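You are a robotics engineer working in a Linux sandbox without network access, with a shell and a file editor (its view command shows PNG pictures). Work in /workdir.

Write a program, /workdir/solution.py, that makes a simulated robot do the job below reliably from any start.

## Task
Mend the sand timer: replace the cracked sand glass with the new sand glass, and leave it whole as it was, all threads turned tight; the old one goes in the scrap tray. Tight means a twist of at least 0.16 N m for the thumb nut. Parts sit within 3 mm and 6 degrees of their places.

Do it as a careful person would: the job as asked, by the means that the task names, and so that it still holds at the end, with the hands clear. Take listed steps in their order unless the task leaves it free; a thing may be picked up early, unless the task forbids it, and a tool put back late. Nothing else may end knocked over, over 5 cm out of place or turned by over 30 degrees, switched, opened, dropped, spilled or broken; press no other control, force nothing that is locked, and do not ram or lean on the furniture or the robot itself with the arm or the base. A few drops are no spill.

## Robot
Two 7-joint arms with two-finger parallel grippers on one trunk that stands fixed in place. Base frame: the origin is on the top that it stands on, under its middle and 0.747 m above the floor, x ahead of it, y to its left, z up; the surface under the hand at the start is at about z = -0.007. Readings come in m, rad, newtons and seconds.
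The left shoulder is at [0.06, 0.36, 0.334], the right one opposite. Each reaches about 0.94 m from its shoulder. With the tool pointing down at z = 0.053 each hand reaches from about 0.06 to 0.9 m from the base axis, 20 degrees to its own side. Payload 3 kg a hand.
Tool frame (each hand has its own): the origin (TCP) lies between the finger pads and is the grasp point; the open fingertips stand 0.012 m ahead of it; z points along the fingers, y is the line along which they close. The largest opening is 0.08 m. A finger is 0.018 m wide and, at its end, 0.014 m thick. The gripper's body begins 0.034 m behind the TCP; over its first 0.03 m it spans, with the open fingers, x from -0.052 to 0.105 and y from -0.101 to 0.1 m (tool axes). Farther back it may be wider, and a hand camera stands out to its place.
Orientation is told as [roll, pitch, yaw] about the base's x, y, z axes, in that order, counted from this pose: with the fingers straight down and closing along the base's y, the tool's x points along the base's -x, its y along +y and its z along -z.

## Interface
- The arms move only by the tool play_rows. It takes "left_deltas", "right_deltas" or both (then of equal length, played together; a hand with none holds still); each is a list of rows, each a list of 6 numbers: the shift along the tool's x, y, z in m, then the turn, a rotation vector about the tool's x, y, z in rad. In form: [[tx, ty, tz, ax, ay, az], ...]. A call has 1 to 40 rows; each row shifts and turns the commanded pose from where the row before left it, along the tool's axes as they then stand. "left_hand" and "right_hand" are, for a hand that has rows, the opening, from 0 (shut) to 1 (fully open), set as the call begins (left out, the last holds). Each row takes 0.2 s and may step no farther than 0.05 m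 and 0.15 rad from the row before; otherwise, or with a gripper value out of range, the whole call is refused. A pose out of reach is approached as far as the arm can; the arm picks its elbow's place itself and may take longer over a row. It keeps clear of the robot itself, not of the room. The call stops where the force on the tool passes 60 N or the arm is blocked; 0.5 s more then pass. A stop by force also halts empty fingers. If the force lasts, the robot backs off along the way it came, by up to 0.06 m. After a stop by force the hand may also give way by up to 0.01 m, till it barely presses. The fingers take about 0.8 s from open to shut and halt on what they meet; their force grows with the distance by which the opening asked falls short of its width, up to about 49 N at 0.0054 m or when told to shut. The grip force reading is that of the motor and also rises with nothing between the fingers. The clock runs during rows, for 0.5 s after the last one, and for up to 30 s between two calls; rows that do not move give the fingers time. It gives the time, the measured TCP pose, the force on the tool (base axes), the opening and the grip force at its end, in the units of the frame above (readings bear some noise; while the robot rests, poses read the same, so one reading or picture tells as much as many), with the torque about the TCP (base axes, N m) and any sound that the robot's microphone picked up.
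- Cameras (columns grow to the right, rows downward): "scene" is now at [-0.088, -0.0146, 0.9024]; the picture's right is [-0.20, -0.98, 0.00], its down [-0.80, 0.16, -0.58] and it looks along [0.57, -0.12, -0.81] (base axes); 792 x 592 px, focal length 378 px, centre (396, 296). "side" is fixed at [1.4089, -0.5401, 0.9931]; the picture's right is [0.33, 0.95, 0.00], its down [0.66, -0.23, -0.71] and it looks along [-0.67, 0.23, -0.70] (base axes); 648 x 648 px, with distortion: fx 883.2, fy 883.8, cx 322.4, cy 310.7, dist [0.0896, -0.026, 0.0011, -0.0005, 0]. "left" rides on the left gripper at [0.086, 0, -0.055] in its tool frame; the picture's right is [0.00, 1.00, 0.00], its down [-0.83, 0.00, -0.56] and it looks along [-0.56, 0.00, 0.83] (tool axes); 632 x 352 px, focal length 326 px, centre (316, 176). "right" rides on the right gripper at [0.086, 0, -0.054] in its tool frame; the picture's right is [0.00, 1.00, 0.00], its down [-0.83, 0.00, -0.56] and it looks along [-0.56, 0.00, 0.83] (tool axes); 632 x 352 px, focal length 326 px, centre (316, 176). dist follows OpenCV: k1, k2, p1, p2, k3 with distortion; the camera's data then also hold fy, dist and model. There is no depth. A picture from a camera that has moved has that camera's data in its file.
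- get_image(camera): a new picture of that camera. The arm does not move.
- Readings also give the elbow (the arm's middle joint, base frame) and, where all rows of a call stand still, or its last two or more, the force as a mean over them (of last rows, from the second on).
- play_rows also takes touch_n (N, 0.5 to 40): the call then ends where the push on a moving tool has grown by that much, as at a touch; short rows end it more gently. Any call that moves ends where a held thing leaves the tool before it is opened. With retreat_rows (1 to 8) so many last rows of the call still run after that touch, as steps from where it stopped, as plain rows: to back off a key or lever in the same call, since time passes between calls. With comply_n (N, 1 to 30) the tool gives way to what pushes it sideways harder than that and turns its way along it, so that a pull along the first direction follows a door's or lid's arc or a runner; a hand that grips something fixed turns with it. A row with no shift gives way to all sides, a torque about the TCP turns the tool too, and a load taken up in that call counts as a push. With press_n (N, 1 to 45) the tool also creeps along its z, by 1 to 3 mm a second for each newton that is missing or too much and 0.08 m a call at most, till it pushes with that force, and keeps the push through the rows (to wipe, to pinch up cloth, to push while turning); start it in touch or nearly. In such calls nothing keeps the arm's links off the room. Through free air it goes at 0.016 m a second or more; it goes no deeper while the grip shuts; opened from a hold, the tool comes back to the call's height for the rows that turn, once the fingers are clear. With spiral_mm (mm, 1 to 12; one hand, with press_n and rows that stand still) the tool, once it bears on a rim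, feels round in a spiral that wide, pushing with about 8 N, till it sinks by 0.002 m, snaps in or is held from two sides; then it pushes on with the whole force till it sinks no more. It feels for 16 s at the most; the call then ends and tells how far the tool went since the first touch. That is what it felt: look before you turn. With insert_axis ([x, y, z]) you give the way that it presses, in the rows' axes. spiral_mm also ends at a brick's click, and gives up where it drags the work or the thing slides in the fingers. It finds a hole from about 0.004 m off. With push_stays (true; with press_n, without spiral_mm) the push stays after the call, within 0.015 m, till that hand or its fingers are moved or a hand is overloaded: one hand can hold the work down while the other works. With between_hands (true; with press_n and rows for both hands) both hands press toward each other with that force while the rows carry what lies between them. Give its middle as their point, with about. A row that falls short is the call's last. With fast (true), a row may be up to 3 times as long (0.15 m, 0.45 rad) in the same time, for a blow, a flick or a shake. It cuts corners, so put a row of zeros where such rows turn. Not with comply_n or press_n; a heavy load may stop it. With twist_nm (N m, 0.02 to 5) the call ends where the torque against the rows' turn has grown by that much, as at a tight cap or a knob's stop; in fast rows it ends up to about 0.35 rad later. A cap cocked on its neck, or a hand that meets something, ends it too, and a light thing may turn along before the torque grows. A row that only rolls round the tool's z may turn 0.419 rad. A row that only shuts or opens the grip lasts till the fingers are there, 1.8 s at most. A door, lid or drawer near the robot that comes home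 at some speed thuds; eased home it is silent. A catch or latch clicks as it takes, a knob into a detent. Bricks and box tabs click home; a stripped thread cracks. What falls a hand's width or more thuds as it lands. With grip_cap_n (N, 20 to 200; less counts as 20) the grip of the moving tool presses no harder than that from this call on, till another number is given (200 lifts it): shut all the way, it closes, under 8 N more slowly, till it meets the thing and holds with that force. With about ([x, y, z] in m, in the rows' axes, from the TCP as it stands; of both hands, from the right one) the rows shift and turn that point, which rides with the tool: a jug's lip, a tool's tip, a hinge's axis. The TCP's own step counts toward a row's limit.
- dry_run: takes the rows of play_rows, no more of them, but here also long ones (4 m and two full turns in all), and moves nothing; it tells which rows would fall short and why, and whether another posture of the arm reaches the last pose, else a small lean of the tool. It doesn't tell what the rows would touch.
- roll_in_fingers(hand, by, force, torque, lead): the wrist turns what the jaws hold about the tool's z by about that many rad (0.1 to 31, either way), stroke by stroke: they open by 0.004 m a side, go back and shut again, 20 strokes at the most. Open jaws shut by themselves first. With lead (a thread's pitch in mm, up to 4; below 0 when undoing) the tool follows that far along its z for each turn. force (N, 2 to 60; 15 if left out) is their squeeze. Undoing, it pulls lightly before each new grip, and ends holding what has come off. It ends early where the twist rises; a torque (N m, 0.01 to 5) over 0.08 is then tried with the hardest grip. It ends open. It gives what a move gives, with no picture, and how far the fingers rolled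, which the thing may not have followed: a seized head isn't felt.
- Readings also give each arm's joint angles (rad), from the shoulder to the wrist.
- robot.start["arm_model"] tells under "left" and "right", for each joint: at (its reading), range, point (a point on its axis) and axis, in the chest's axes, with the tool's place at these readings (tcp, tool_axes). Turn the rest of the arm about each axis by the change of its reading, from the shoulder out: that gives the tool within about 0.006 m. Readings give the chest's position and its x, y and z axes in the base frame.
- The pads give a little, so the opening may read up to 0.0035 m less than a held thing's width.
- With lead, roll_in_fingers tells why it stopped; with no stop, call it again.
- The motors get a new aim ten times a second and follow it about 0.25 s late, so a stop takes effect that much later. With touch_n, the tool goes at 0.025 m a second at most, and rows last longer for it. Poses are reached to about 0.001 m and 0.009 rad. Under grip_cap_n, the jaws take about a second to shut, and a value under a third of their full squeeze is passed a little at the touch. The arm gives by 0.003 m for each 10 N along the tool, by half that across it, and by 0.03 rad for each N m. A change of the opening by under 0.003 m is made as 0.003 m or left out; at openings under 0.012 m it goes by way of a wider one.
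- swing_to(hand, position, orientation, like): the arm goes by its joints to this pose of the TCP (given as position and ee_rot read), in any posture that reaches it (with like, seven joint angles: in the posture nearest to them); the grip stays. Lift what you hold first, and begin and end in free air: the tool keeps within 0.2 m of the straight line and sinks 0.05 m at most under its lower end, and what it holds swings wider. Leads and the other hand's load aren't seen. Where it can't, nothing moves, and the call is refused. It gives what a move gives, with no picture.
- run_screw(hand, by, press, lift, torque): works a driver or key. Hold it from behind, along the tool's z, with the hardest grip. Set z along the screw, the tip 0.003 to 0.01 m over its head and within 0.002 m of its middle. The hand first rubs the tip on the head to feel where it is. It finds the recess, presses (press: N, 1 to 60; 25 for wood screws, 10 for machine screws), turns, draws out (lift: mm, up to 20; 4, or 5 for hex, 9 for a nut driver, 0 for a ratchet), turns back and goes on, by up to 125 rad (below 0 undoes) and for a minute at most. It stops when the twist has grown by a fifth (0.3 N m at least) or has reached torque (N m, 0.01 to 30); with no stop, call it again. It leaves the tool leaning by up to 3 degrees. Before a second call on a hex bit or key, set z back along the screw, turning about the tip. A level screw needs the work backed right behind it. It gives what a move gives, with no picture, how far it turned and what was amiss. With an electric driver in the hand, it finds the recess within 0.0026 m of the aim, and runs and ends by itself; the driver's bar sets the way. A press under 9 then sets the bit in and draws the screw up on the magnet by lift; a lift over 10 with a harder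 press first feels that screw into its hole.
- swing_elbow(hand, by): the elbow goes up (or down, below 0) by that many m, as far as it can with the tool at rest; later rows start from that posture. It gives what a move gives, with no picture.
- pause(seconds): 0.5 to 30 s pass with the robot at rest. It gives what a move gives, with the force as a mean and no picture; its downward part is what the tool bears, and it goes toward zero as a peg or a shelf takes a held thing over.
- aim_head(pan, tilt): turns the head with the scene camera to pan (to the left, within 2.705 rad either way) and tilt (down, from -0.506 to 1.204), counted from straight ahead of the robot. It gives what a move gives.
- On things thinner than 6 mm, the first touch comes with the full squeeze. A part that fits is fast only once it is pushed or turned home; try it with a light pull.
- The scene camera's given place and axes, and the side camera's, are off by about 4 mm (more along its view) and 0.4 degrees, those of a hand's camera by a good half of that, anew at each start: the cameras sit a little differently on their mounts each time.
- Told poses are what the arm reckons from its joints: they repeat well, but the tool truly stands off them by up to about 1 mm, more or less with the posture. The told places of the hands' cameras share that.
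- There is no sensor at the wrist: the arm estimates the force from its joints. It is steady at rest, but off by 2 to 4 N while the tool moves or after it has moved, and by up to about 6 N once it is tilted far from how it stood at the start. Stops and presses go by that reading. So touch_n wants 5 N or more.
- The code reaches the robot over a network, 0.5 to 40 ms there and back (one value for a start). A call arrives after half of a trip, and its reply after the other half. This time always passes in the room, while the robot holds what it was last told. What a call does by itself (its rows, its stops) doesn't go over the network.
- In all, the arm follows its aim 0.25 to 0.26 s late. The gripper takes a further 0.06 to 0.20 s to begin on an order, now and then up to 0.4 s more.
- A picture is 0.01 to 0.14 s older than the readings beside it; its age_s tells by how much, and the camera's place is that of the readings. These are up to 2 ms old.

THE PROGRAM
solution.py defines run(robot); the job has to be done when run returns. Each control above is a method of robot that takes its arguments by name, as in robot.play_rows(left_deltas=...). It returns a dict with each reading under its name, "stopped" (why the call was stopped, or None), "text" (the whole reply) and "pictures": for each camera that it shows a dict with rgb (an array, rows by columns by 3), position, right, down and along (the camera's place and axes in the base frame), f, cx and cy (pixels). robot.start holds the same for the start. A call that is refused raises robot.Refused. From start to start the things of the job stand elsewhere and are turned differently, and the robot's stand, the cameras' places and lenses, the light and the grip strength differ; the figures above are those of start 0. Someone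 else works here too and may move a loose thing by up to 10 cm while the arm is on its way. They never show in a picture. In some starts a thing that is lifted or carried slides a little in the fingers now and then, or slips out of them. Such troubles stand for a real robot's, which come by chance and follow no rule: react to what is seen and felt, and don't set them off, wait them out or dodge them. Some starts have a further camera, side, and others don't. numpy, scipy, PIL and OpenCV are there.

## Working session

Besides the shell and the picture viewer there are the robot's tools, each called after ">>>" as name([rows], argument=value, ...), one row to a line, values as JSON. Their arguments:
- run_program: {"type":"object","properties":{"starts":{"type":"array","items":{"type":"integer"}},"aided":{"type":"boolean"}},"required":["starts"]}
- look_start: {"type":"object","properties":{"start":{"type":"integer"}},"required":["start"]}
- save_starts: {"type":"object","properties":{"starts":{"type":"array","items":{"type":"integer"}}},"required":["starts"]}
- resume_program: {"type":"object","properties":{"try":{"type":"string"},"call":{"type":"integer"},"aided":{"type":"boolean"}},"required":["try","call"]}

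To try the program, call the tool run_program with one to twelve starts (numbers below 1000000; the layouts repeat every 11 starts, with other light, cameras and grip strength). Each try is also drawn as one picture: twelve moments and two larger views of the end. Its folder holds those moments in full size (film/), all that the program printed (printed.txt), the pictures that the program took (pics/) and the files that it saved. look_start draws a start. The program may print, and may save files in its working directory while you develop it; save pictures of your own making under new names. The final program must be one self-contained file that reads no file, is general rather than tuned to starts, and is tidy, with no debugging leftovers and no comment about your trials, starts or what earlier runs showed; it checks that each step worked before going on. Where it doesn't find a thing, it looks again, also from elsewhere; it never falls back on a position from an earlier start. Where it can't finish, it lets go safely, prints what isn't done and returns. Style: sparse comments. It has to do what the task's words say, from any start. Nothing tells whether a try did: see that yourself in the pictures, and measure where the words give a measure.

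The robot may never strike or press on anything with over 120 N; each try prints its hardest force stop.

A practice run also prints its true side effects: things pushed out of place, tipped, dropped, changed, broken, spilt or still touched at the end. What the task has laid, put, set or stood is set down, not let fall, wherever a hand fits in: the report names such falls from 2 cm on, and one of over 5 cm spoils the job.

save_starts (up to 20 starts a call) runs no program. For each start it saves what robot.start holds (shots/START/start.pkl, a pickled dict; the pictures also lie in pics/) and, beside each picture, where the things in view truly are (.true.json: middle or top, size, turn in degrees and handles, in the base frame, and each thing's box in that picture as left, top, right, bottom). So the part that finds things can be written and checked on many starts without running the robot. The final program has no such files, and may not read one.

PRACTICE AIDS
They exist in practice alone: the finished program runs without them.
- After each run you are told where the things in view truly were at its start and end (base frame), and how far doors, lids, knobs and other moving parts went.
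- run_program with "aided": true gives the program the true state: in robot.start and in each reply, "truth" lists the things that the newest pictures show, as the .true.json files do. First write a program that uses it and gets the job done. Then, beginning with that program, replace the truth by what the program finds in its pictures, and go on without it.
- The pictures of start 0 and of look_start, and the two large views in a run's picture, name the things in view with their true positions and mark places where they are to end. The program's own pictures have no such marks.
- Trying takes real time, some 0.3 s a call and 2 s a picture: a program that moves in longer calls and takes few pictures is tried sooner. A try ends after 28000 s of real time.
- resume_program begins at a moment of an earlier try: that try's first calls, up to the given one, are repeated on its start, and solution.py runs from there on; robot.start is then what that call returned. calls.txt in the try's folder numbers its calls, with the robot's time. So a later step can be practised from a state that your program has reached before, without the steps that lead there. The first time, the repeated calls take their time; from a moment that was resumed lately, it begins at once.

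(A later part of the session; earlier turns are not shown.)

```bash
cd /workdir && ls && wc -l src/* && cat mk.sh && ls dev v runs 2>/dev/null | head -100
```

```text
__pycache__
dev
mk.sh
pics
runs
shots
solution.py
src
start0
v
   46 src/a_head.py
  123 src/b_shapes.py
  211 src/c_view.py
  107 src/d_bench.py
  237 src/e_arm.py
  462 src/f_job.py
  273 src/g_nuts.py
  206 src/h_fallen.py
   80 src/i_main.py
 1745 total
#!/bin/bash
cd /workdir; cat src/[a-z]_*.py "$@" > solution.py; python -m py_compile solution.py && wc -l solution.py
dev:
cal1.py
cal2.py
cal3.py
cal4.py
cases.py
ds.py
e1.py
e10.py
e2.py
e3.py
e4.py
e5.py
e6.py
e7.py
e8.py
e9.py
ed.py
g_nuts_single.py
hv.py
ik.py
inject.py
lib0.py
lib1.py
m_data.py
m_full.py
m_glass.py
m_knob.py
m_prof.py
m_tight1.py
m_truthfall.py
mounts.pkl
ov.py
solution_v7.py
src_v1
src_v2
src_v3
src_v4
src_v5
src_v6
surv.pkl
surv.py
surv2.pkl
t_board.py
t_hold.py
t_hunt.py
t_mc.py
t_park.py
t_show.py
t_surv.py
t_tray.py
tail.py
vis.py
x_wander.py

runs:
002_start3
003_start3
004_start3
005_start0
005_start3
005_start6
006_start3
007_start3
008_start3
009_start3
010_start0
010_start3
010_start6
011_start1
011_start2
011_start3
011_start6
012_start0
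012_start1
012_start10
012_start14
012_start18
012_start2
012_start4
012_start5
012_start6
012_start7
012_start8
012_start9
013_start0
013_start3
014_start0
014_start3
015_start0
015_start1
015_start2
015_start4
015_start5
015_start6
015_start8
015_start9
016_start3
017_start1
017_start2
```

```bash
cd /workdir && cat src/a_head.py src/b_shapes.py src/c_view.py
```

```text
"""Replace the cracked glass of a sand timer with the new one and screw the timer together again."""
import math
from collections import namedtuple
from operator import itemgetter

import cv2
import numpy as np
from scipy import ndimage
from scipy.optimize import least_squares
from scipy.spatial import cKDTree
from scipy.spatial.transform import Rotation

TURN = 2 * math.pi
UP = np.array([0.0, 0.0, 1.0])
FLAT = np.array([1.0, 1.0, 0.0])
FIRST = itemgetter(0)


class Trouble(Exception):
    """A step went wrong and may be tried again."""


class Dropped(Exception):
    """The held part has left the fingers."""


class Stuck(Exception):
    """The job can't go on."""


def turn_z(angle):
    return Rotation.from_rotvec([0, 0, angle]).as_matrix()


def turn_y(angle):
    return Rotation.from_rotvec([0, angle, 0]).as_matrix()


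def unit(v):
    return v / (np.linalg.norm(v, axis=-1, keepdims=True) + 1e-12)


def wrap(angle, period=TURN):
    return (angle + period / 2) % period - period / 2


# ---------------------------------------------------------------- shapes

# A turned solid: its profile runs from the foot up as (radius, height); one point alone is a ring.
# A profile of (x, y, z) points is a wire.
Solid = namedtuple("Solid", "profile at opaque drawn")


def solid(profile_mm, at=(0, 0, 0), opaque=True):
    return Solid(np.array(profile_mm, float) / 1000, np.array(at, float), opaque, True)


def blind(solids):
    """The same solids as things that only hide others."""
    return [s._replace(drawn=False) for s in solids]


def moved(solids, by):
    return [s._replace(at=s.at + by) for s in solids]


POSTS = [0.045 * np.array([math.cos(k * TURN / 3), math.sin(k * TURN / 3), 0]) for k in range(3)]
SEAT_Z, CUP_Z, PLATE_Z, NUT_Z, STUD_Z = 0.030, 0.139, 0.151, 0.161, 0.171
NUT_H, CUP_H, PLATE_H, GLASS_H = 0.020, 0.011, 0.026, 0.116

NUT = [solid([(3, 0), (11.5, 0), (11.5, 16), (8, 20), (0, 20)])]
CUP = [solid([(16.2, 0), (24.2, 0), (24.2, 11), (0, 11)])]
DISC = [solid([(0, 0), (55.8, 0), (57.8, 2), (57.8, 8), (55.8, 10), (0, 10)]),
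        solid([(12.9, 10), (12.9, 24.7), (11.6, 26), (0, 26)])]
HOLES = [solid([(3.6, 10)], p, False) for p in POSTS]
PLATE = DISC + HOLES
STUDS = [solid([(2.6, 151), (2.6, 171), (0, 171)], p) for p in POSTS]
BASE = [solid([(0, 16), (58, 16), (58, 28), (56, 30), (0, 30)]),
        solid([(24, 30), (24, 37), (16.2, 37)])]
FRAME = BASE + STUDS + [solid([(6.8, 30), (6.8, 34), (5.1, 38), (5.1, 143), (6.8, 147), (6.8, 151), (0, 151)], p)
                        for p in POSTS]
BULB = [(14.8, 10), (17.5, 14), (21.6, 19), (23, 24), (23.2, 29), (22.9, 34), (20.9, 40), (16.4, 47), (7.9, 54),
        (3.3, 58)]
GLASS = [solid([(14.8, 2)] + BULB + [(r, 116 - z) for r, z in BULB[-2::-1]] + [(14.8, 114), (13, 116), (0, 116)],
               opaque=False)]
SAND = [solid([(22.3, 31)], opaque=False)] + blind([solid([(13.5, 1), (13.5, 10), (17, 15), (20.5, 21), (22, 32)])])
TRAY = [solid([(math.copysign(43, math.cos(a)) + 12 * math.cos(a), math.copysign(73, math.sin(a)) + 12 * math.sin(a), 30)
               for a in np.radians([q + d for q in range(0, 360, 90) for d in (1, 45, 89)] + [1])], opaque=False)]
BOARD = [solid([(100, 130, 14), (-100, 130, 14), (-100, -130, 14), (100, -130, 14), (100, 130, 14)], opaque=False)]


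def ring(radius, z=0.0, count=24):
    a = np.linspace(0, TURN, count, endpoint=False)
    return np.c_[radius * np.cos(a), radius * np.sin(a), np.full(count, z)]


def patch(xs, ys, z):
    return np.array([(x, y, z) for x in xs for y in ys])


def surface(solids, step=0.006):
    points = []
    for s in solids:
        for start, end in zip(s.profile[:-1], s.profile[1:]):
            for x in np.linspace(start, end, 2 + int(np.linalg.norm(end - start) / step)):
                points.append(s.at + (ring(*x, 4 + int(TURN * x[0] / step)) if len(x) == 2 else x[None]))
    return np.concatenate(points)


def outline(solids, eye, step):
    """Points and tangents of the creases and silhouettes that are seen from eye."""
    points, tangents = [], []

    def add_line(start, end):
        count = max(1, int(np.linalg.norm(np.cross(end - start, unit(eye - start))) / step))
        points.append(start + np.outer((np.arange(count) + 0.5) / count, end - start))
        tangents.append(np.tile(unit(end - start), (count, 1)))

    for s in solids:
        if not s.drawn:
            continue
        if s.profile.shape[1] == 3:
            for start, end in zip(s.profile[:-1], s.profile[1:]):
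                add_line(s.at + start, s.at + end)
            continue
        r, z = s.profile.T
        e = eye - s.at
        rho, phi = math.hypot(e[0], e[1]) + 1e-9, math.atan2(e[1], e[0])
        normal = unit(np.c_[np.diff(z), -np.diff(r)])
        level = normal[:, 1] * (e[2] - z[:-1]) - normal[:, 0] * r[:-1]
        for k in np.flatnonzero(r > 0):
            a = np.linspace(-math.pi, math.pi, max(12, int(TURN * r[k] / step)), endpoint=False)
            front = [normal[j, 0] * rho * np.cos(a) + level[j] > 0 for j in (k - 1, k) if 0 <= j < len(normal)]
            if len(front) == 2 and normal[k - 1] @ normal[k] > 0.85:
                a = a[front[0] != front[1]]
            elif front and s.opaque:
                a = a[front[0] | front[-1]]
            c, n = np.cos(a + phi), np.sin(a + phi)
            points.append(s.at + np.c_[r[k] * c, r[k] * n, np.full(len(a), z[k])])
            tangents.append(np.c_[-n, c, 0 * a])
        for j in np.flatnonzero(np.abs(level) < np.abs(normal[:, 0]) * rho):
            half = math.acos(-level[j] / (normal[j, 0] * rho))
            for a in (phi - half, phi + half):
                add_line(*(s.at + np.c_[r[j:j + 2] * math.cos(a), r[j:j + 2] * math.sin(a), z[j:j + 2]]))
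    points, tangents = np.concatenate(points), np.concatenate(tangents)
    seen = ~hidden(points, solids, eye)
    return points[seen], tangents[seen]


def hidden(points, solids, eye):
    """Which points lie behind the opaque solids, each taken as a stack of slightly smaller drums."""
    ray = eye - points
    ray[np.abs(ray[:, 2]) < 1e-9, 2] = 1e-9
    flat = (ray[:, :2] ** 2).sum(1) + 1e-12
    out = np.zeros(len(points), bool)
    for s in solids:
        if not s.opaque:
            continue
        q = points - s.at
        nearest = -(q[:, :2] * ray[:, :2]).sum(1) / flat
        for (r0, z0), (r1, z1) in zip(s.profile[:-1], s.profile[1:]):
            if z1 - z0 > 0.001:
                t0, t1 = (z0 + 3e-4 - q[:, 2]) / ray[:, 2], (z1 - 3e-4 - q[:, 2]) / ray[:, 2]
                low, high = np.maximum(np.minimum(t0, t1), 0), np.minimum(np.maximum(t0, t1), 1)
                at = q[:, :2] + ray[:, :2] * np.clip(nearest, low, high)[:, None]
                out |= (low < high) & (np.hypot(*at.T) < min(r0, r1) - 3e-4)
    return out


# ---------------------------------------------------------------- seeing

class Pose(namedtuple("Pose", "p R")):
    def apply(self, points):
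        return points @ self.R.T + self.p

    def local(self, points):
        return (points - self.p) @ self.R

    def __matmul__(self, other):
        return Pose(self.apply(other.p), self.R @ other.R)

    def inverse(self):
        return Pose(self.local(np.zeros(3)), self.R.T)

    def nudged(self, d):
        """Shifted in the outer axes and turned about its own."""
        return Pose(self.p + d[:3], self.R @ Rotation.from_rotvec(d[3:]).as_matrix())

    @property
    def yaw(self):
        return math.atan2(self.R[1, 0], self.R[0, 0])

    @property
    def tilt(self):
        return math.acos(np.clip(self.R[2, 2], -1, 1))


def upright(p, yaw=0.0):
    return Pose(np.array(p, float), turn_z(yaw))


class View:
    """A picture, its camera and its edges."""
    BINS = 8

    def __init__(self, picture):
        self.rgb = picture["rgb"]
        self.f, self.centre = picture["f"], np.array([picture["cx"], picture["cy"]]) - 0.5
        if picture.get("dist") is not None:
            lens = np.array([[self.f, 0, picture["cx"]], [0, picture.get("fy", self.f), picture["cy"]], [0, 0, 1]])
            plain = lens.copy()
            plain[1, 1] = self.f
            self.rgb = cv2.undistort(self.rgb, lens, np.array(picture["dist"], float), None, plain)
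        axes = Rotation.from_matrix(np.array([picture[k] for k in ("right", "down", "along")], float).T)
        self.camera = Pose(np.array(picture["position"], float), axes.as_matrix())
        self.covered = np.zeros(self.rgb.shape[:2], np.uint8)
        self.tree = self.gaps = self.hand = None

    def project(self, points, camera=None):
        q = (camera or self.camera).local(points)
        return q[..., :2] / np.maximum(q[..., 2:], 1e-3) * self.f + self.centre

    def on_level(self, pixels, z):
        ray = np.concatenate([(pixels - self.centre) / self.f, np.ones(np.shape(pixels)[:-1] + (1,))], -1)
        ray = ray @ self.camera.R.T
        return self.camera.p + ray * (z - self.camera.p[2]) / np.minimum(ray[..., 2:], -1e-3)

    def cover(self, points):
        cv2.fillConvexPoly(self.covered, cv2.convexHull(np.int32(self.project(points).clip(-9999, 9999))), 1)

    def frames(self, pixels):
        (height, width), col, row = self.covered.shape, pixels[..., 0], pixels[..., 1]
        return (col > 1.5) & (col < width - 2.5) & (row > 1.5) & (row < height - 2.5)

    def cells(self, pixels):
        """Rows and columns of pixels, and whether each is in open view."""
        height, width = self.covered.shape
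        col, row = np.moveaxis(np.rint(pixels).astype(int), -1, 0)
        row, col = row.clip(0, height - 1), col.clip(0, width - 1)
        return row, col, self.frames(pixels) & (self.covered[row, col] == 0)

    def find_edges(self):
        if self.tree is not None:
            return
        image = cv2.GaussianBlur(np.log(self.rgb.astype(np.float32) + 60), (0, 0), 0.9)
        gx, gy = (cv2.Scharr(image, cv2.CV_32F, *d) / 32 for d in ((1, 0), (0, 1)))
        xx, yy, xy = ((a * b).sum(2) for a, b in ((gx, gx), (gy, gy), (gx, gy)))
        power = np.sqrt(np.hypot(xx - yy, 2 * xy))
        row, col = np.nonzero(power > max(0.012, 3 * np.median(power)))
        angle = 0.5 * np.arctan2(2 * xy[row, col], (xx - yy)[row, col])
        normal = np.c_[np.cos(angle), np.sin(angle)]
        here = power[row, col]
        fore, aft = (ndimage.map_coordinates(power, [row + k * normal[:, 1], col + k * normal[:, 0]], order=1,
                                             mode="nearest") for k in (1, -1))
        peak = (here > fore) & (here >= aft)
        shift = 0.5 * (fore - aft)[peak] / (2 * here - fore - aft)[peak]
        self.edges = np.c_[col, row][peak] + normal[peak] * shift[:, None]
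        self.angles = angle[peak]
        self.tree = cKDTree(self.keys(self.edges, self.angles))

    @staticmethod
    def keys(pixels, angles):
        return np.c_[pixels, 2.5 * np.cos(2 * angles), 2.5 * np.sin(2 * angles)]

    def edge_gaps(self):
        """For each direction, the distance from every pixel to an edge that runs that way."""
        if self.gaps is None:
            self.find_edges()
            row, col, _ = self.cells(self.edges)
            self.gaps = np.empty((self.BINS,) + self.covered.shape, np.float32)
            for k in range(self.BINS):
                alike = np.abs(wrap(self.angles - k * math.pi / self.BINS, math.pi)) < 0.85 * math.pi / self.BINS
                blank = np.ones(self.covered.shape, np.uint8)
                blank[row[alike], col[alike]] = 0
                self.gaps[k] = cv2.distanceTransform(blank, cv2.DIST_L2, 3)
        return self.gaps

    def contour(self, solids, pose, spacing=2.0, camera=None):
        """The model's outline in its own axes, with each point's pixel and edge direction."""
        camera = camera or self.camera
        eye = pose.local(camera.p)
        step = spacing * np.linalg.norm(eye - solids[0].at) / self.f
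        points, tangents = outline(solids, eye, step)
        pixels = self.project(pose.apply(points), camera)
        along = self.project(pose.apply(points + 1e-4 * tangents), camera) - pixels
        return points, pixels, np.arctan2(along[:, 0], -along[:, 1])

    def match(self, solids, pose, camera=None):
        """Outline points in open view, their normals, the nearest like edges and the distances to them."""
        self.find_edges()
        points, pixels, angles = self.contour(solids, pose, camera=camera)
        keep = self.cells(pixels)[2]
        gap, index = self.tree.query(self.keys(pixels[keep], angles[keep]))
        normals = np.c_[np.cos(angles), np.sin(angles)][keep]
        return points[keep], normals, self.edges[index.clip(0, len(self.edges) - 1)], gap

    def hits(self, solids, pose):
        return np.exp(-(self.match(solids, pose)[3] / 1.6) ** 4)

    def score(self, solids, pose):
        """The share of the outline that lies on edges; 0 if too little of it is in view."""
        hits = self.hits(solids, pose)
        return float(hits.mean()) if len(hits) >= 12 else 0.0

    def yellowness(self, points):
        row, col, _ = self.cells(self.project(points))
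        return float(np.median(np.log(self.rgb[row, col] + 20.0) @ [0.3, 0.7, -1]))

    def scan(self, solids, pose, shifts, slack):
        """A quick score of the model at each of many shifts."""
        gaps = self.edge_gaps()
        points, _, angles = self.contour(solids, pose, 3.0)
        pick = np.linspace(0, len(points) - 1, min(len(points), 160)).astype(int)
        bins = np.rint(angles[pick] / math.pi * self.BINS).astype(int) % self.BINS
        row, col, seen = self.cells(self.project(pose.apply(points[pick]) + shifts[:, None]))
        hits = np.exp(-(gaps[bins, row, col] / slack) ** 2) * seen
        return hits.sum(1) / np.maximum(seen.sum(1), 0.5 * len(pick))


def refine(views, solids, pose, spread, mount_spread=(0,) * 6):
    """Pull a pose, and optionally the camera's mount, onto the edges; spread is how far each may be off."""
    spread = np.r_[spread, mount_spread].astype(float)
    free = np.flatnonzero(spread)
    change = np.zeros(12)

    def placed(d):
        mount = upright([0, 0, 0]).nudged(d[6:])
        return pose.nudged(d[:6]), [v.camera @ mount for v in views]

    for reach in (3.0, 2.2, 1.6, 1.4):
        now, cameras = placed(change)
        pairs = []
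        for view, camera in zip(views, cameras):
            points, normals, edges, gap = view.match(solids, now, camera)
            near = gap < reach + 0.5
            pairs.append((points[near], normals[near], edges[near]))

        def errors(x):
            change[free] = x * spread[free]
            now, cameras = placed(change)
            out = [((view.project(now.apply(points), camera) - edges) * normals).sum(1)
                   for view, camera, (points, normals, edges) in zip(views, cameras, pairs)]
            out = np.concatenate(out) / (reach / 3)
            return np.r_[np.sign(out) * np.sqrt(np.log1p(out ** 2)) * 0.6, x]

        change[free] = least_squares(errors, change[free] / spread[free], diff_step=None, max_nfev=12).x * spread[free]
    return placed(change)[0], upright([0, 0, 0]).nudged(change[6:])


def sweep(views, solids, centre, radius, turns, rises, distance, tile):
    """The best shift of a model, for each of its turns, on each tile of an area; as (score, pose), best first."""
    middle_height = UP * max(s.at[2] + s.profile[:, -1].max() for s in solids) / 2
    step = min(2.5 * distance / views[0].f, max(radius / 3, 5e-4))
    across = max(1, math.ceil(2 * radius / (tile * distance)))
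    half = math.ceil(radius / across / step)
    line = np.arange(-half, half + 1) * step
    grid = np.stack(np.meshgrid(line, line, rises, indexing="ij"), -1)
    shifts, corners = grid.reshape(-1, 3), grid[::half, ::half, 0].reshape(-1, 3) + middle_height
    tiles = ((np.arange(across) + 0.5) / across * 2 - 1) * radius
    found = []
    for middle in centre + patch(tiles, tiles, 0):
        seeing = [view for view in views if across == 1 or view.frames(view.project(middle + corners)).any()]
        if seeing and np.linalg.norm(middle - centre) <= radius * (1 + 1 / across):
            for R in turns:
                scores = sum(view.scan(solids, Pose(middle, R), shifts, 2.5) for view in seeing)
                found.append((scores.max() - 0.5 * np.median(scores), Pose(middle + shifts[scores.argmax()], R)))
    return sorted(found, key=FIRST, reverse=True), step


def search(view, solids, centre, radius, turns=(np.eye(3),), rises=(0.0,), keep=4):
    """The likeliest upright poses of a model within radius of centre, best first, as (score, pose)."""
    top = centre + UP * max(s.at[2] + s.profile[:, -1].max() for s in solids)
    found, step = sweep([view], solids, centre, radius, turns, rises, np.linalg.norm(view.camera.p - top), 0.18)
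    spread = [2 * step, 2 * step, 0.003, 0, 0, 0.15 if len(turns) > 1 else 0.03]
    poses = [refine([view], solids, pose, spread)[0] for _, pose in found[:keep]]
    return sorted(((view.score(solids, pose), pose) for pose in poses), key=FIRST, reverse=True) or [(0.0, upright(centre))]


def yaws(period, step=0.26):
    return [turn_z(a) for a in np.linspace(0, period, max(1, math.ceil(period / step)), endpoint=False)]
```

```bash
cd /workdir && cat src/d_bench.py src/e_arm.py
```

```text
# ---------------------------------------------------------------- the bench

def disc(radius):
    return cv2.getStructuringElement(cv2.MORPH_ELLIPSE, (2 * radius + 1, 2 * radius + 1))


def apart(points, hull):
    """How far points lie outside a convex hull, seen from above."""
    sides = ring(1.0, count=32).T
    return (points @ sides - (hull @ sides).max(0)).max(-1)


class Thing:
    """Something on the bench; its pose is that of its foot. Parts have a grip height, a width and a seat."""

    def __init__(self, name, solids, radius, height, sure, period=0.0, grip=0.0, width=0.0, play=0.0):
        self.name, self.solids, self.radius, self.height = name, solids, radius, height
        self.sure, self.period, self.turns = sure, period, yaws(period, 0.26 if radius < 0.08 else 0.1)
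        self.grip, self.width, self.opening = grip, width, width + 2 * play
        rim = solids[0].profile * FLAT if solids[0].profile.shape[1] == 3 else ring(radius)
        self.hull = np.r_[rim, rim + UP * height]
        self.skin = surface(solids)
        self.girths = [(grip - 0.006, width, 180 if width > 1.5 * radius else 10)]
        self.pose = self.seat = self.rests = self.ledges = None
        self.astray = False

    def belongs(self, seat, rests, ledges):
        """Its place in the timer, and the tilts (degrees) and heights on the timer at which it may lie after a fall."""
        self.seat, self.rests, self.ledges = seat, rests, ledges

    def doubt(self, why):
        """Mark a part as one that has to be looked for afresh; returns the mishap."""
        self.astray = True
        return Trouble(f"the {self.name} {why}")


class Bench:
    """Bare places and tall things on the table, from one picture of the head camera."""
    CELL, CORNER, SIZE, TALLEST = 0.01, np.array([-0.2, -1.0]), (130, 200), 0.28

    def __init__(self, view, near):
        self.view, self.z = view, near[2]
        self.top, tone = self.plain(near + np.concatenate([ring(r, count=60) for r in (0.09, 0.13, 0.17)]))
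        self.pale = cv2.morphologyEx(np.uint8(tone.min(2) > 0.4) & ~self.top, cv2.MORPH_CLOSE, disc(4))
        self.cells = np.stack(np.meshgrid(*map(np.arange, self.SIZE), [0], indexing="ij"), -1)[:, :, 0] * self.CELL
        self.cells += np.r_[self.CORNER, self.z]
        self.room = self.heights = None

    def plain(self, points):
        """The even surface on which most of the points lie, as a mask, and the picture's tones relative to it."""
        tone = np.log(cv2.GaussianBlur(self.view.rgb.astype(np.float32), (0, 0), 1.0) + 15)
        row, col, _ = self.view.cells(self.view.project(points))
        unlike = np.linalg.norm(tone[row, col][:, None] - tone[row, col], axis=2)
        usual = unlike[(unlike < 0.2).sum(1).argmax()] < 0.3
        row, col = row[usual], col[usual]
        tone -= np.median(tone[row, col], axis=0)
        light = tone.mean(2)
        even = np.linalg.norm(cv2.morphologyEx(tone, cv2.MORPH_GRADIENT, disc(1)), axis=2) < 0.16
        like = even & (np.linalg.norm(tone - light[..., None], axis=2) < 0.11) & (np.abs(light) < 0.7)
        labels = ndimage.label(cv2.morphologyEx(np.uint8(like), cv2.MORPH_OPEN, disc(2)))[0]
        votes = np.bincount(labels[row, col], minlength=2)[1:]
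        mask = np.isin(labels, 1 + np.flatnonzero(votes >= min(5, votes.max())))
        return cv2.morphologyEx(np.uint8(mask), cv2.MORPH_CLOSE, disc(3)), tone

    def shows(self, mask, points):
        row, col, seen = self.view.cells(self.view.project(points))
        return (mask[row, col] > 0) & seen

    def behind(self, things):
        mask = np.zeros_like(self.top)
        for thing in things:
            cv2.fillConvexPoly(mask, cv2.convexHull(np.int32(self.view.project(thing.pose.apply(thing.hull)))), 1)
        return cv2.dilate(mask, disc(4))

    def map_out(self, on_table, spare, board):
        """The table goes on behind what stands on it; an unknown pale thing may be as tall as its picture allows."""
        table = cv2.fillConvexPoly(np.zeros_like(self.top), cv2.convexHull(cv2.findNonZero(self.top)), 1)
        bare = cv2.morphologyEx(self.top | self.behind(on_table) & table, cv2.MORPH_CLOSE, disc(3))
        others = [spare, board] if board.pose else [spare]
        if board.pose:
            floor = board.pose.apply(patch(np.linspace(-0.085, 0.085, 10), np.linspace(-0.115, 0.115, 12), 0.008))
            inside = cv2.fillConvexPoly(np.zeros_like(bare), cv2.convexHull(np.int32(self.view.project(floor))), 1)
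            bare |= (self.plain(floor)[0] | self.behind([spare])) & inside
        self.room = ndimage.distance_transform_edt(self.shows(bare, self.cells)) * self.CELL
        labels = ndimage.label(cv2.morphologyEx(self.pale & ~self.behind(on_table + others), cv2.MORPH_OPEN, disc(5)))[0]
        inside = np.bincount(labels[table > 0], minlength=2)[1:]
        tall = cv2.dilate(np.uint8(np.isin(labels, 1 + np.flatnonzero(inside > 200))), disc(10)) & self.pale
        tall = cv2.morphologyEx(tall & cv2.dilate(table, disc(30)), cv2.MORPH_CLOSE, disc(7))
        footing = ndimage.binary_dilation(self.shows(tall, self.cells), disc(9))
        heights = np.zeros(self.SIZE)
        for height in np.arange(0.01, self.TALLEST + 0.001, 0.01):
            heights[footing & self.shows(tall, self.cells + UP * height)] = height
        self.heights = ndimage.maximum_filter(heights, footprint=disc(2))

    def index(self, points):
        return tuple(np.rint((points[..., :2] - self.CORNER) / self.CELL).astype(int).clip(0, np.array(self.SIZE) - 1).T)

    def clearance(self, points, hulls, pad):
        """How far the lowest of the points passes over whatever stands on the table."""
        heights = self.heights[self.index(points)]
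        tops = np.where(heights > 0, heights + self.z, -1.0)
        for hull in hulls:
            near = apart(points, hull) < pad
            tops[near] = np.maximum(tops[near], hull[:, 2].max())
        return float((points[:, 2] - tops).min())


# ---------------------------------------------------------------- moving

class Arm:
    """One arm. Its hand's axes are z up and x the way its camera looks; twist is the wrist's turn from mid-range."""
    FLIP = np.array([-1.0, 1.0, -1.0])
    STILL = [0.0] * 6
    TWIST, TIP, SPAN = 0.75 * math.pi, 0.012, 0.08
    PALM = np.r_[patch(np.linspace(-0.035, 0.035, 4), np.linspace(-0.102, 0.102, 11), 0.034),
                 patch([-0.035, 0.035], np.linspace(-0.102, 0.102, 7), 0.1),
                 patch(np.linspace(-0.112, 0.052, 10), [-0.025, 0, 0.025], 0.045)]
    WRIST = np.r_[ring(0.05, 0.11, 10), ring(0.055, 0.24, 10), patch([-0.065, -0.11], np.linspace(-0.1, 0.1, 7), 0.152),
                  patch([-0.14], np.linspace(-0.1, 0.1, 5), 0.207)]
    UPPER_ARM, FOREARM = 0.327, 0.393

    def __init__(self, robot, readings, side):
        self.robot, self.readings, self.side = robot, readings, side
        self.sign = 1 if side == "left" else -1
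        self.shoulder = np.array([0.06, 0.36 * self.sign])
        self.links = robot.start["arm_model"][side]
        self.chest = Pose(np.array(readings["chest position"], float), np.array(readings["chest axes"], float).T)
        self.mount = upright([0, 0, 0])
        self.calibrated = False
        self.load = self.held = None
        self.aim = self.pose

    def read(self, name):
        return self.readings[f"{self.side}_{name}"]

    @property
    def pose(self):
        return Pose(np.array(self.read("position"), float), Rotation.from_euler("xyz", self.read("ee_rot")).as_matrix())

    def reach(self, p):
        return float(np.linalg.norm(p[:2] - self.shoulder))

    def bearing(self, p):
        return math.atan2(p[1] - self.shoulder[1], p[0] - self.shoulder[0])

    def around(self, reach, bearing, z):
        return np.r_[self.shoulder + reach * np.array([math.cos(bearing), math.sin(bearing)]), z]

    def twist(self, pose):
        return wrap(pose.yaw - self.bearing(pose.p) + self.sign * math.pi / 4)

    def twisted(self, p, twist):
        return upright(p, self.bearing(p) + twist - self.sign * math.pi / 4)

    def aside(self, pose):
        """A quarter turn of the wrist, if possible the way that draws the elbow toward the robot's middle."""
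        return self.sign * math.copysign(math.pi / 2, 0.9 - self.sign * self.twist(pose))

    def at_ease(self, pose):
        """Whether the wrist of a leaning hand is neither cramped nor stretched."""
        return 0.3 < self.reach(pose.apply(UP * 0.2)) < 0.75 and abs(self.twist(pose)) < self.TWIST - 0.4 * pose.tilt

    def body(self, pose):
        """Points on the low side of the palm, wrist and forearm."""
        axis, shoulder = pose.R[:, 2], np.r_[self.shoulder, self.chest.p[2]]
        forward = (pose.p - shoulder) * FLAT
        for _ in range(3 if pose.tilt > 0.1 else 1):
            side = unit(np.cross(axis, forward))
            side *= math.copysign(1, side @ np.cross(UP, pose.p - shoulder))
            cuff = Pose(pose.p, np.c_[np.cross(side, axis), side, axis])
            wrist = cuff.apply(np.array([-0.088, 0, 0.207]))
            span, line = np.linalg.norm(wrist - shoulder), unit(wrist - shoulder)
            along = min((self.UPPER_ARM ** 2 - self.FOREARM ** 2 + span ** 2) / (2 * span), self.UPPER_ARM)
            across = unit(np.cross(UP, line))
            elbow = shoulder + along * line + math.sqrt(max(self.UPPER_ARM ** 2 - along ** 2, 0)) * np.cross(line, across)
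            forward = wrist - elbow + 0.21 * np.cross(wrist - elbow, across)
        forearm = np.linspace(wrist, elbow, 12) + 0.058 * unit(np.cross(elbow - wrist, across))
        return np.r_[pose.apply(self.PALM), cuff.apply(self.WRIST),
                     np.concatenate([forearm + y * side for y in np.linspace(-0.1, 0.1, 5)])]

    def fingertips(self, pose, opening):
        return pose.apply(patch([-0.01, 0.01], np.linspace(-1, 1, 5) * (opening / 2 + 0.014), -self.TIP))

    def room(self, pose, opening, points):
        """How far the fingers, the palm and the camera stay off points as the hand comes along its axis to a pose."""
        x, y, z = pose.local(points).T
        y, half = np.abs(y), opening / 2
        blocks = [(-0.009, 0.009, half, half + 0.015, -self.TIP), (-0.011, 0.011, half, half + 0.025, 0.008),
                  (-0.013, 0.013, half, half + 0.035, 0.021), (-0.033, 0.033, -1, 0.102, 0.034),
                  (-0.112, 0.052, -1, 0.025, 0.044)]
        return min(np.max([x0 - x, x - x1, y0 - y, y - y1, z0 - z], axis=0).min() for x0, x1, y0, y1, z0 in blocks)

    def underside(self, pose):
        """The arm's low points and those of its load; one that is held askew may swing down."""
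        points = [self.body(pose), self.fingertips(pose, self.read("opening"))]
        if self.load:
            points.append((pose @ self.held).apply(self.load.hull))
        if self.load and self.load.astray:
            points.append(pose.p + self.load.hull - UP * self.load.height)
        return np.concatenate(points)

    def play(self, rows, **options):
        """Play rows given in the hand's axes; returns why they stopped, if they did."""
        for first in range(0, len(rows), 40):
            part = [(np.array(row, float) * np.r_[self.FLIP, self.FLIP]).tolist() for row in rows[first:first + 40]]
            reply = self.robot.play_rows(**{f"{self.side}_deltas": part}, **options)
            self.readings.update(reply)
            for row in rows[first:first + 40]:
                self.aim = self.aim @ upright([0, 0, 0]).nudged(row)
            if reply["stopped"]:
                self.aim = self.pose
            if self.load and (self.read("opening") < self.load.width - 0.007 or "left the tool" in str(reply["stopped"])):
                raise Dropped
            if "leant on" in reply["text"] and options.get("touch_n"):
                raise Trouble(f"the {self.side} arm met something")
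            if reply["stopped"]:
                return reply["stopped"]
        return None

    def hand_at(self, joints):
        pose, links = self.chest, self.links
        for point, axis, angle in zip(np.array(links["point"]), np.array(links["axis"]), joints - links["at"]):
            R = Rotation.from_rotvec(axis * angle).as_matrix()
            pose = pose @ Pose(point - R @ point, R)
        return pose @ Pose(np.array(links["tcp"]), np.array(links["tool_axes"]).T * self.FLIP)

    def posture(self, pose, guess, roll, weight):
        """The fit of the joint angles to a pose, with the upper arm's roll drawn toward a value."""
        def errors(joints):
            off = pose.inverse() @ self.hand_at(joints)
            return np.r_[5 * off.p, Rotation.from_matrix(off.R).as_rotvec(), weight * (joints[2] - roll)]

        low, high = np.array(self.links["range"]).T + [[0.05], [-0.05]]
        return least_squares(errors, np.clip(guess, low + 0.01, high - 0.01), bounds=(low, high), max_nfev=30)

    def reaches(self, pose):
        """Whether the arm gets to a pose clear of the other shoulder and with its elbow up, as body() takes it to be."""
        if np.linalg.norm(pose.apply(UP * 0.25)[:2] - self.shoulder * [1, -1]) < 0.33:
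            return False
        guess = [-self.sign * self.bearing(pose.p), 0.3, 0, 2, 0, 0.8, self.sign * self.twist(pose) - math.pi / 4]
        fit = self.posture(pose, guess, 0.0, 0.01)
        return np.abs(fit.fun[:6]).max() < 0.005 and abs(fit.x[2]) < 0.35

    def square_elbow(self):
        """The elbow wanders sideways as the wrist turns; bring it back over the shoulder, with the hand at rest."""
        for _ in range(4):
            now = np.array(self.read("joint angles"), float)
            if abs(now[2]) < 0.25:
                return
            like = self.posture(self.aim, now, now[2] - np.clip(now[2], -0.4, 0.4), 1.0).x
            try:
                self.readings.update(self.robot.swing_to(
                    hand=self.side, position=self.aim.p.tolist(), like=like.tolist(),
                    orientation=Rotation.from_matrix(self.aim.R).as_euler("xyz").tolist()))
            except self.robot.Refused:
                return

    def path(self, start, goal, count, heights=None):
        """Poses along an arc round the shoulder, which keeps the elbow from swinging out behind."""
        ends = [np.r_[self.reach(pose.p), self.bearing(pose.p), pose.p[2], self.twist(pose),
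                      Rotation.from_matrix(turn_z(-pose.yaw) @ pose.R).as_rotvec()] for pose in (start, goal)]
        way = np.linspace(*ends, count + 1)
        if heights is not None:
            way[1:-1, 2] = np.interp(np.linspace(0, 1, count + 1), np.linspace(0, 1, len(heights)), heights)[1:-1]
        return [self.twisted(self.around(*x[:3]), x[3]).nudged(np.r_[0, 0, 0, x[4:]]) for x in way]

    def rows_to(self, goal, count, heights=None):
        poses = self.path(self.aim, goal, count, heights if count > 1 else None)
        steps = [a.inverse() @ b for a, b in zip(poses, poses[1:])]
        return np.array([np.r_[s.p, Rotation.from_matrix(s.R).as_rotvec()] for s in steps])

    def glide(self, goal, step, heights=None):
        count = 1
        while True:
            rows = self.rows_to(goal, count, heights)
            excess = max(np.linalg.norm(rows[:, :3], axis=1).max() / step, np.linalg.norm(rows[:, 3:], axis=1).max() / 0.145)
            if excess <= 1 and (heights is None or count > 3):
                break
            count = max(count + 1, math.ceil(count * excess))
        stopped = self.play(list(rows) + [self.STILL])
        if stopped:
            raise Trouble(f"the {self.side} arm was stopped: {stopped}")

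    def move(self, goal, step=0.04, within=0.01):
        """Go through free air to a pose, and correct the place where that falls short."""
        self.aim = Pose(self.pose.p + np.clip(self.aim.p - self.pose.p, -5e-4, 5e-4), self.aim.R)
        off = goal.inverse() @ self.aim
        if np.linalg.norm(off.p) > 1e-4 or Rotation.from_matrix(off.R).magnitude() > 0.001:
            self.glide(goal, step)
        for _ in range(2):
            miss = goal.p - self.pose.p
            if np.linalg.norm(miss) > 0.015:
                self.aim = self.pose
                raise Trouble(f"the {self.side} arm doesn't reach {goal.p.round(2)}")
            if np.linalg.norm(miss) > within:
                self.shift(0.7 * miss)

    def rise_to(self, z, step=0.03):
        self.move(Pose(np.r_[self.aim.p[:2], z], self.aim.R), step)

    def shift(self, by, count=1, **options):
        """A step in the base's axes from where the arm was last sent."""
        return self.play([np.r_[by @ self.aim.R / count, 0, 0, 0]] * count + [self.STILL], **options)

    def roll(self, angle, by=np.zeros(3), about=np.zeros(3), rate=0.41, **options):
        """Turn about the hand's z through the point `about` of the hand, while going `by` in the base's axes."""
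        count = max(1, math.ceil(abs(angle) / rate))
        rows = [np.r_[by @ self.aim.R @ turn_z(angle * k / count) / count + about - turn_z(angle / count) @ about,
                      0, 0, angle / count] for k in range(count)]
        return self.play(rows + [self.STILL], **options)

    def wind(self, twist, by=np.zeros(3)):
        self.roll(twist - self.twist(self.aim), by)

    def ease(self):
        """Stop pushing on whatever holds the hand."""
        self.play([np.r_[(self.pose.p - self.aim.p) @ self.aim.R, 0, 0, 0]])

    def lower(self, goal, up=UP):
        """Feel straight down to a pose; returns how far short of it the hand was stopped."""
        for _ in range(5):
            depth = (self.pose.p - goal.p) @ up
            if depth < 0.0005 or not self.shift(-up * depth, math.ceil(depth / 0.002), touch_n=5):
                break
            if depth - (self.pose.p - goal.p) @ up < 0.0006:
                break
        return (self.pose.p - goal.p) @ up

    def jaws(self, opening):
        self.play([self.STILL], **{f"{self.side}_hand": float(np.clip(opening / self.SPAN, 0, 1))})
        return self.read("opening")

    def look(self):
        view = View(self.robot.get_image(camera=self.side)["pictures"][self.side])
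        view.camera = view.camera @ self.mount
        view.hand, half = self.pose, self.read("opening") / 2
        finger = np.r_[patch([-0.011, 0.011], [half - 0.001, half + 0.016], -0.014),
                       patch([-0.011, 0.011], [half - 0.001, half + 0.017], 0.002),
                       patch([-0.014, 0.014], [half + 0.002, half + 0.036], 0.034)]
        for side in (1, -1):
            view.cover(view.hand.apply(finger * [1, side, 1]))
        return view
```

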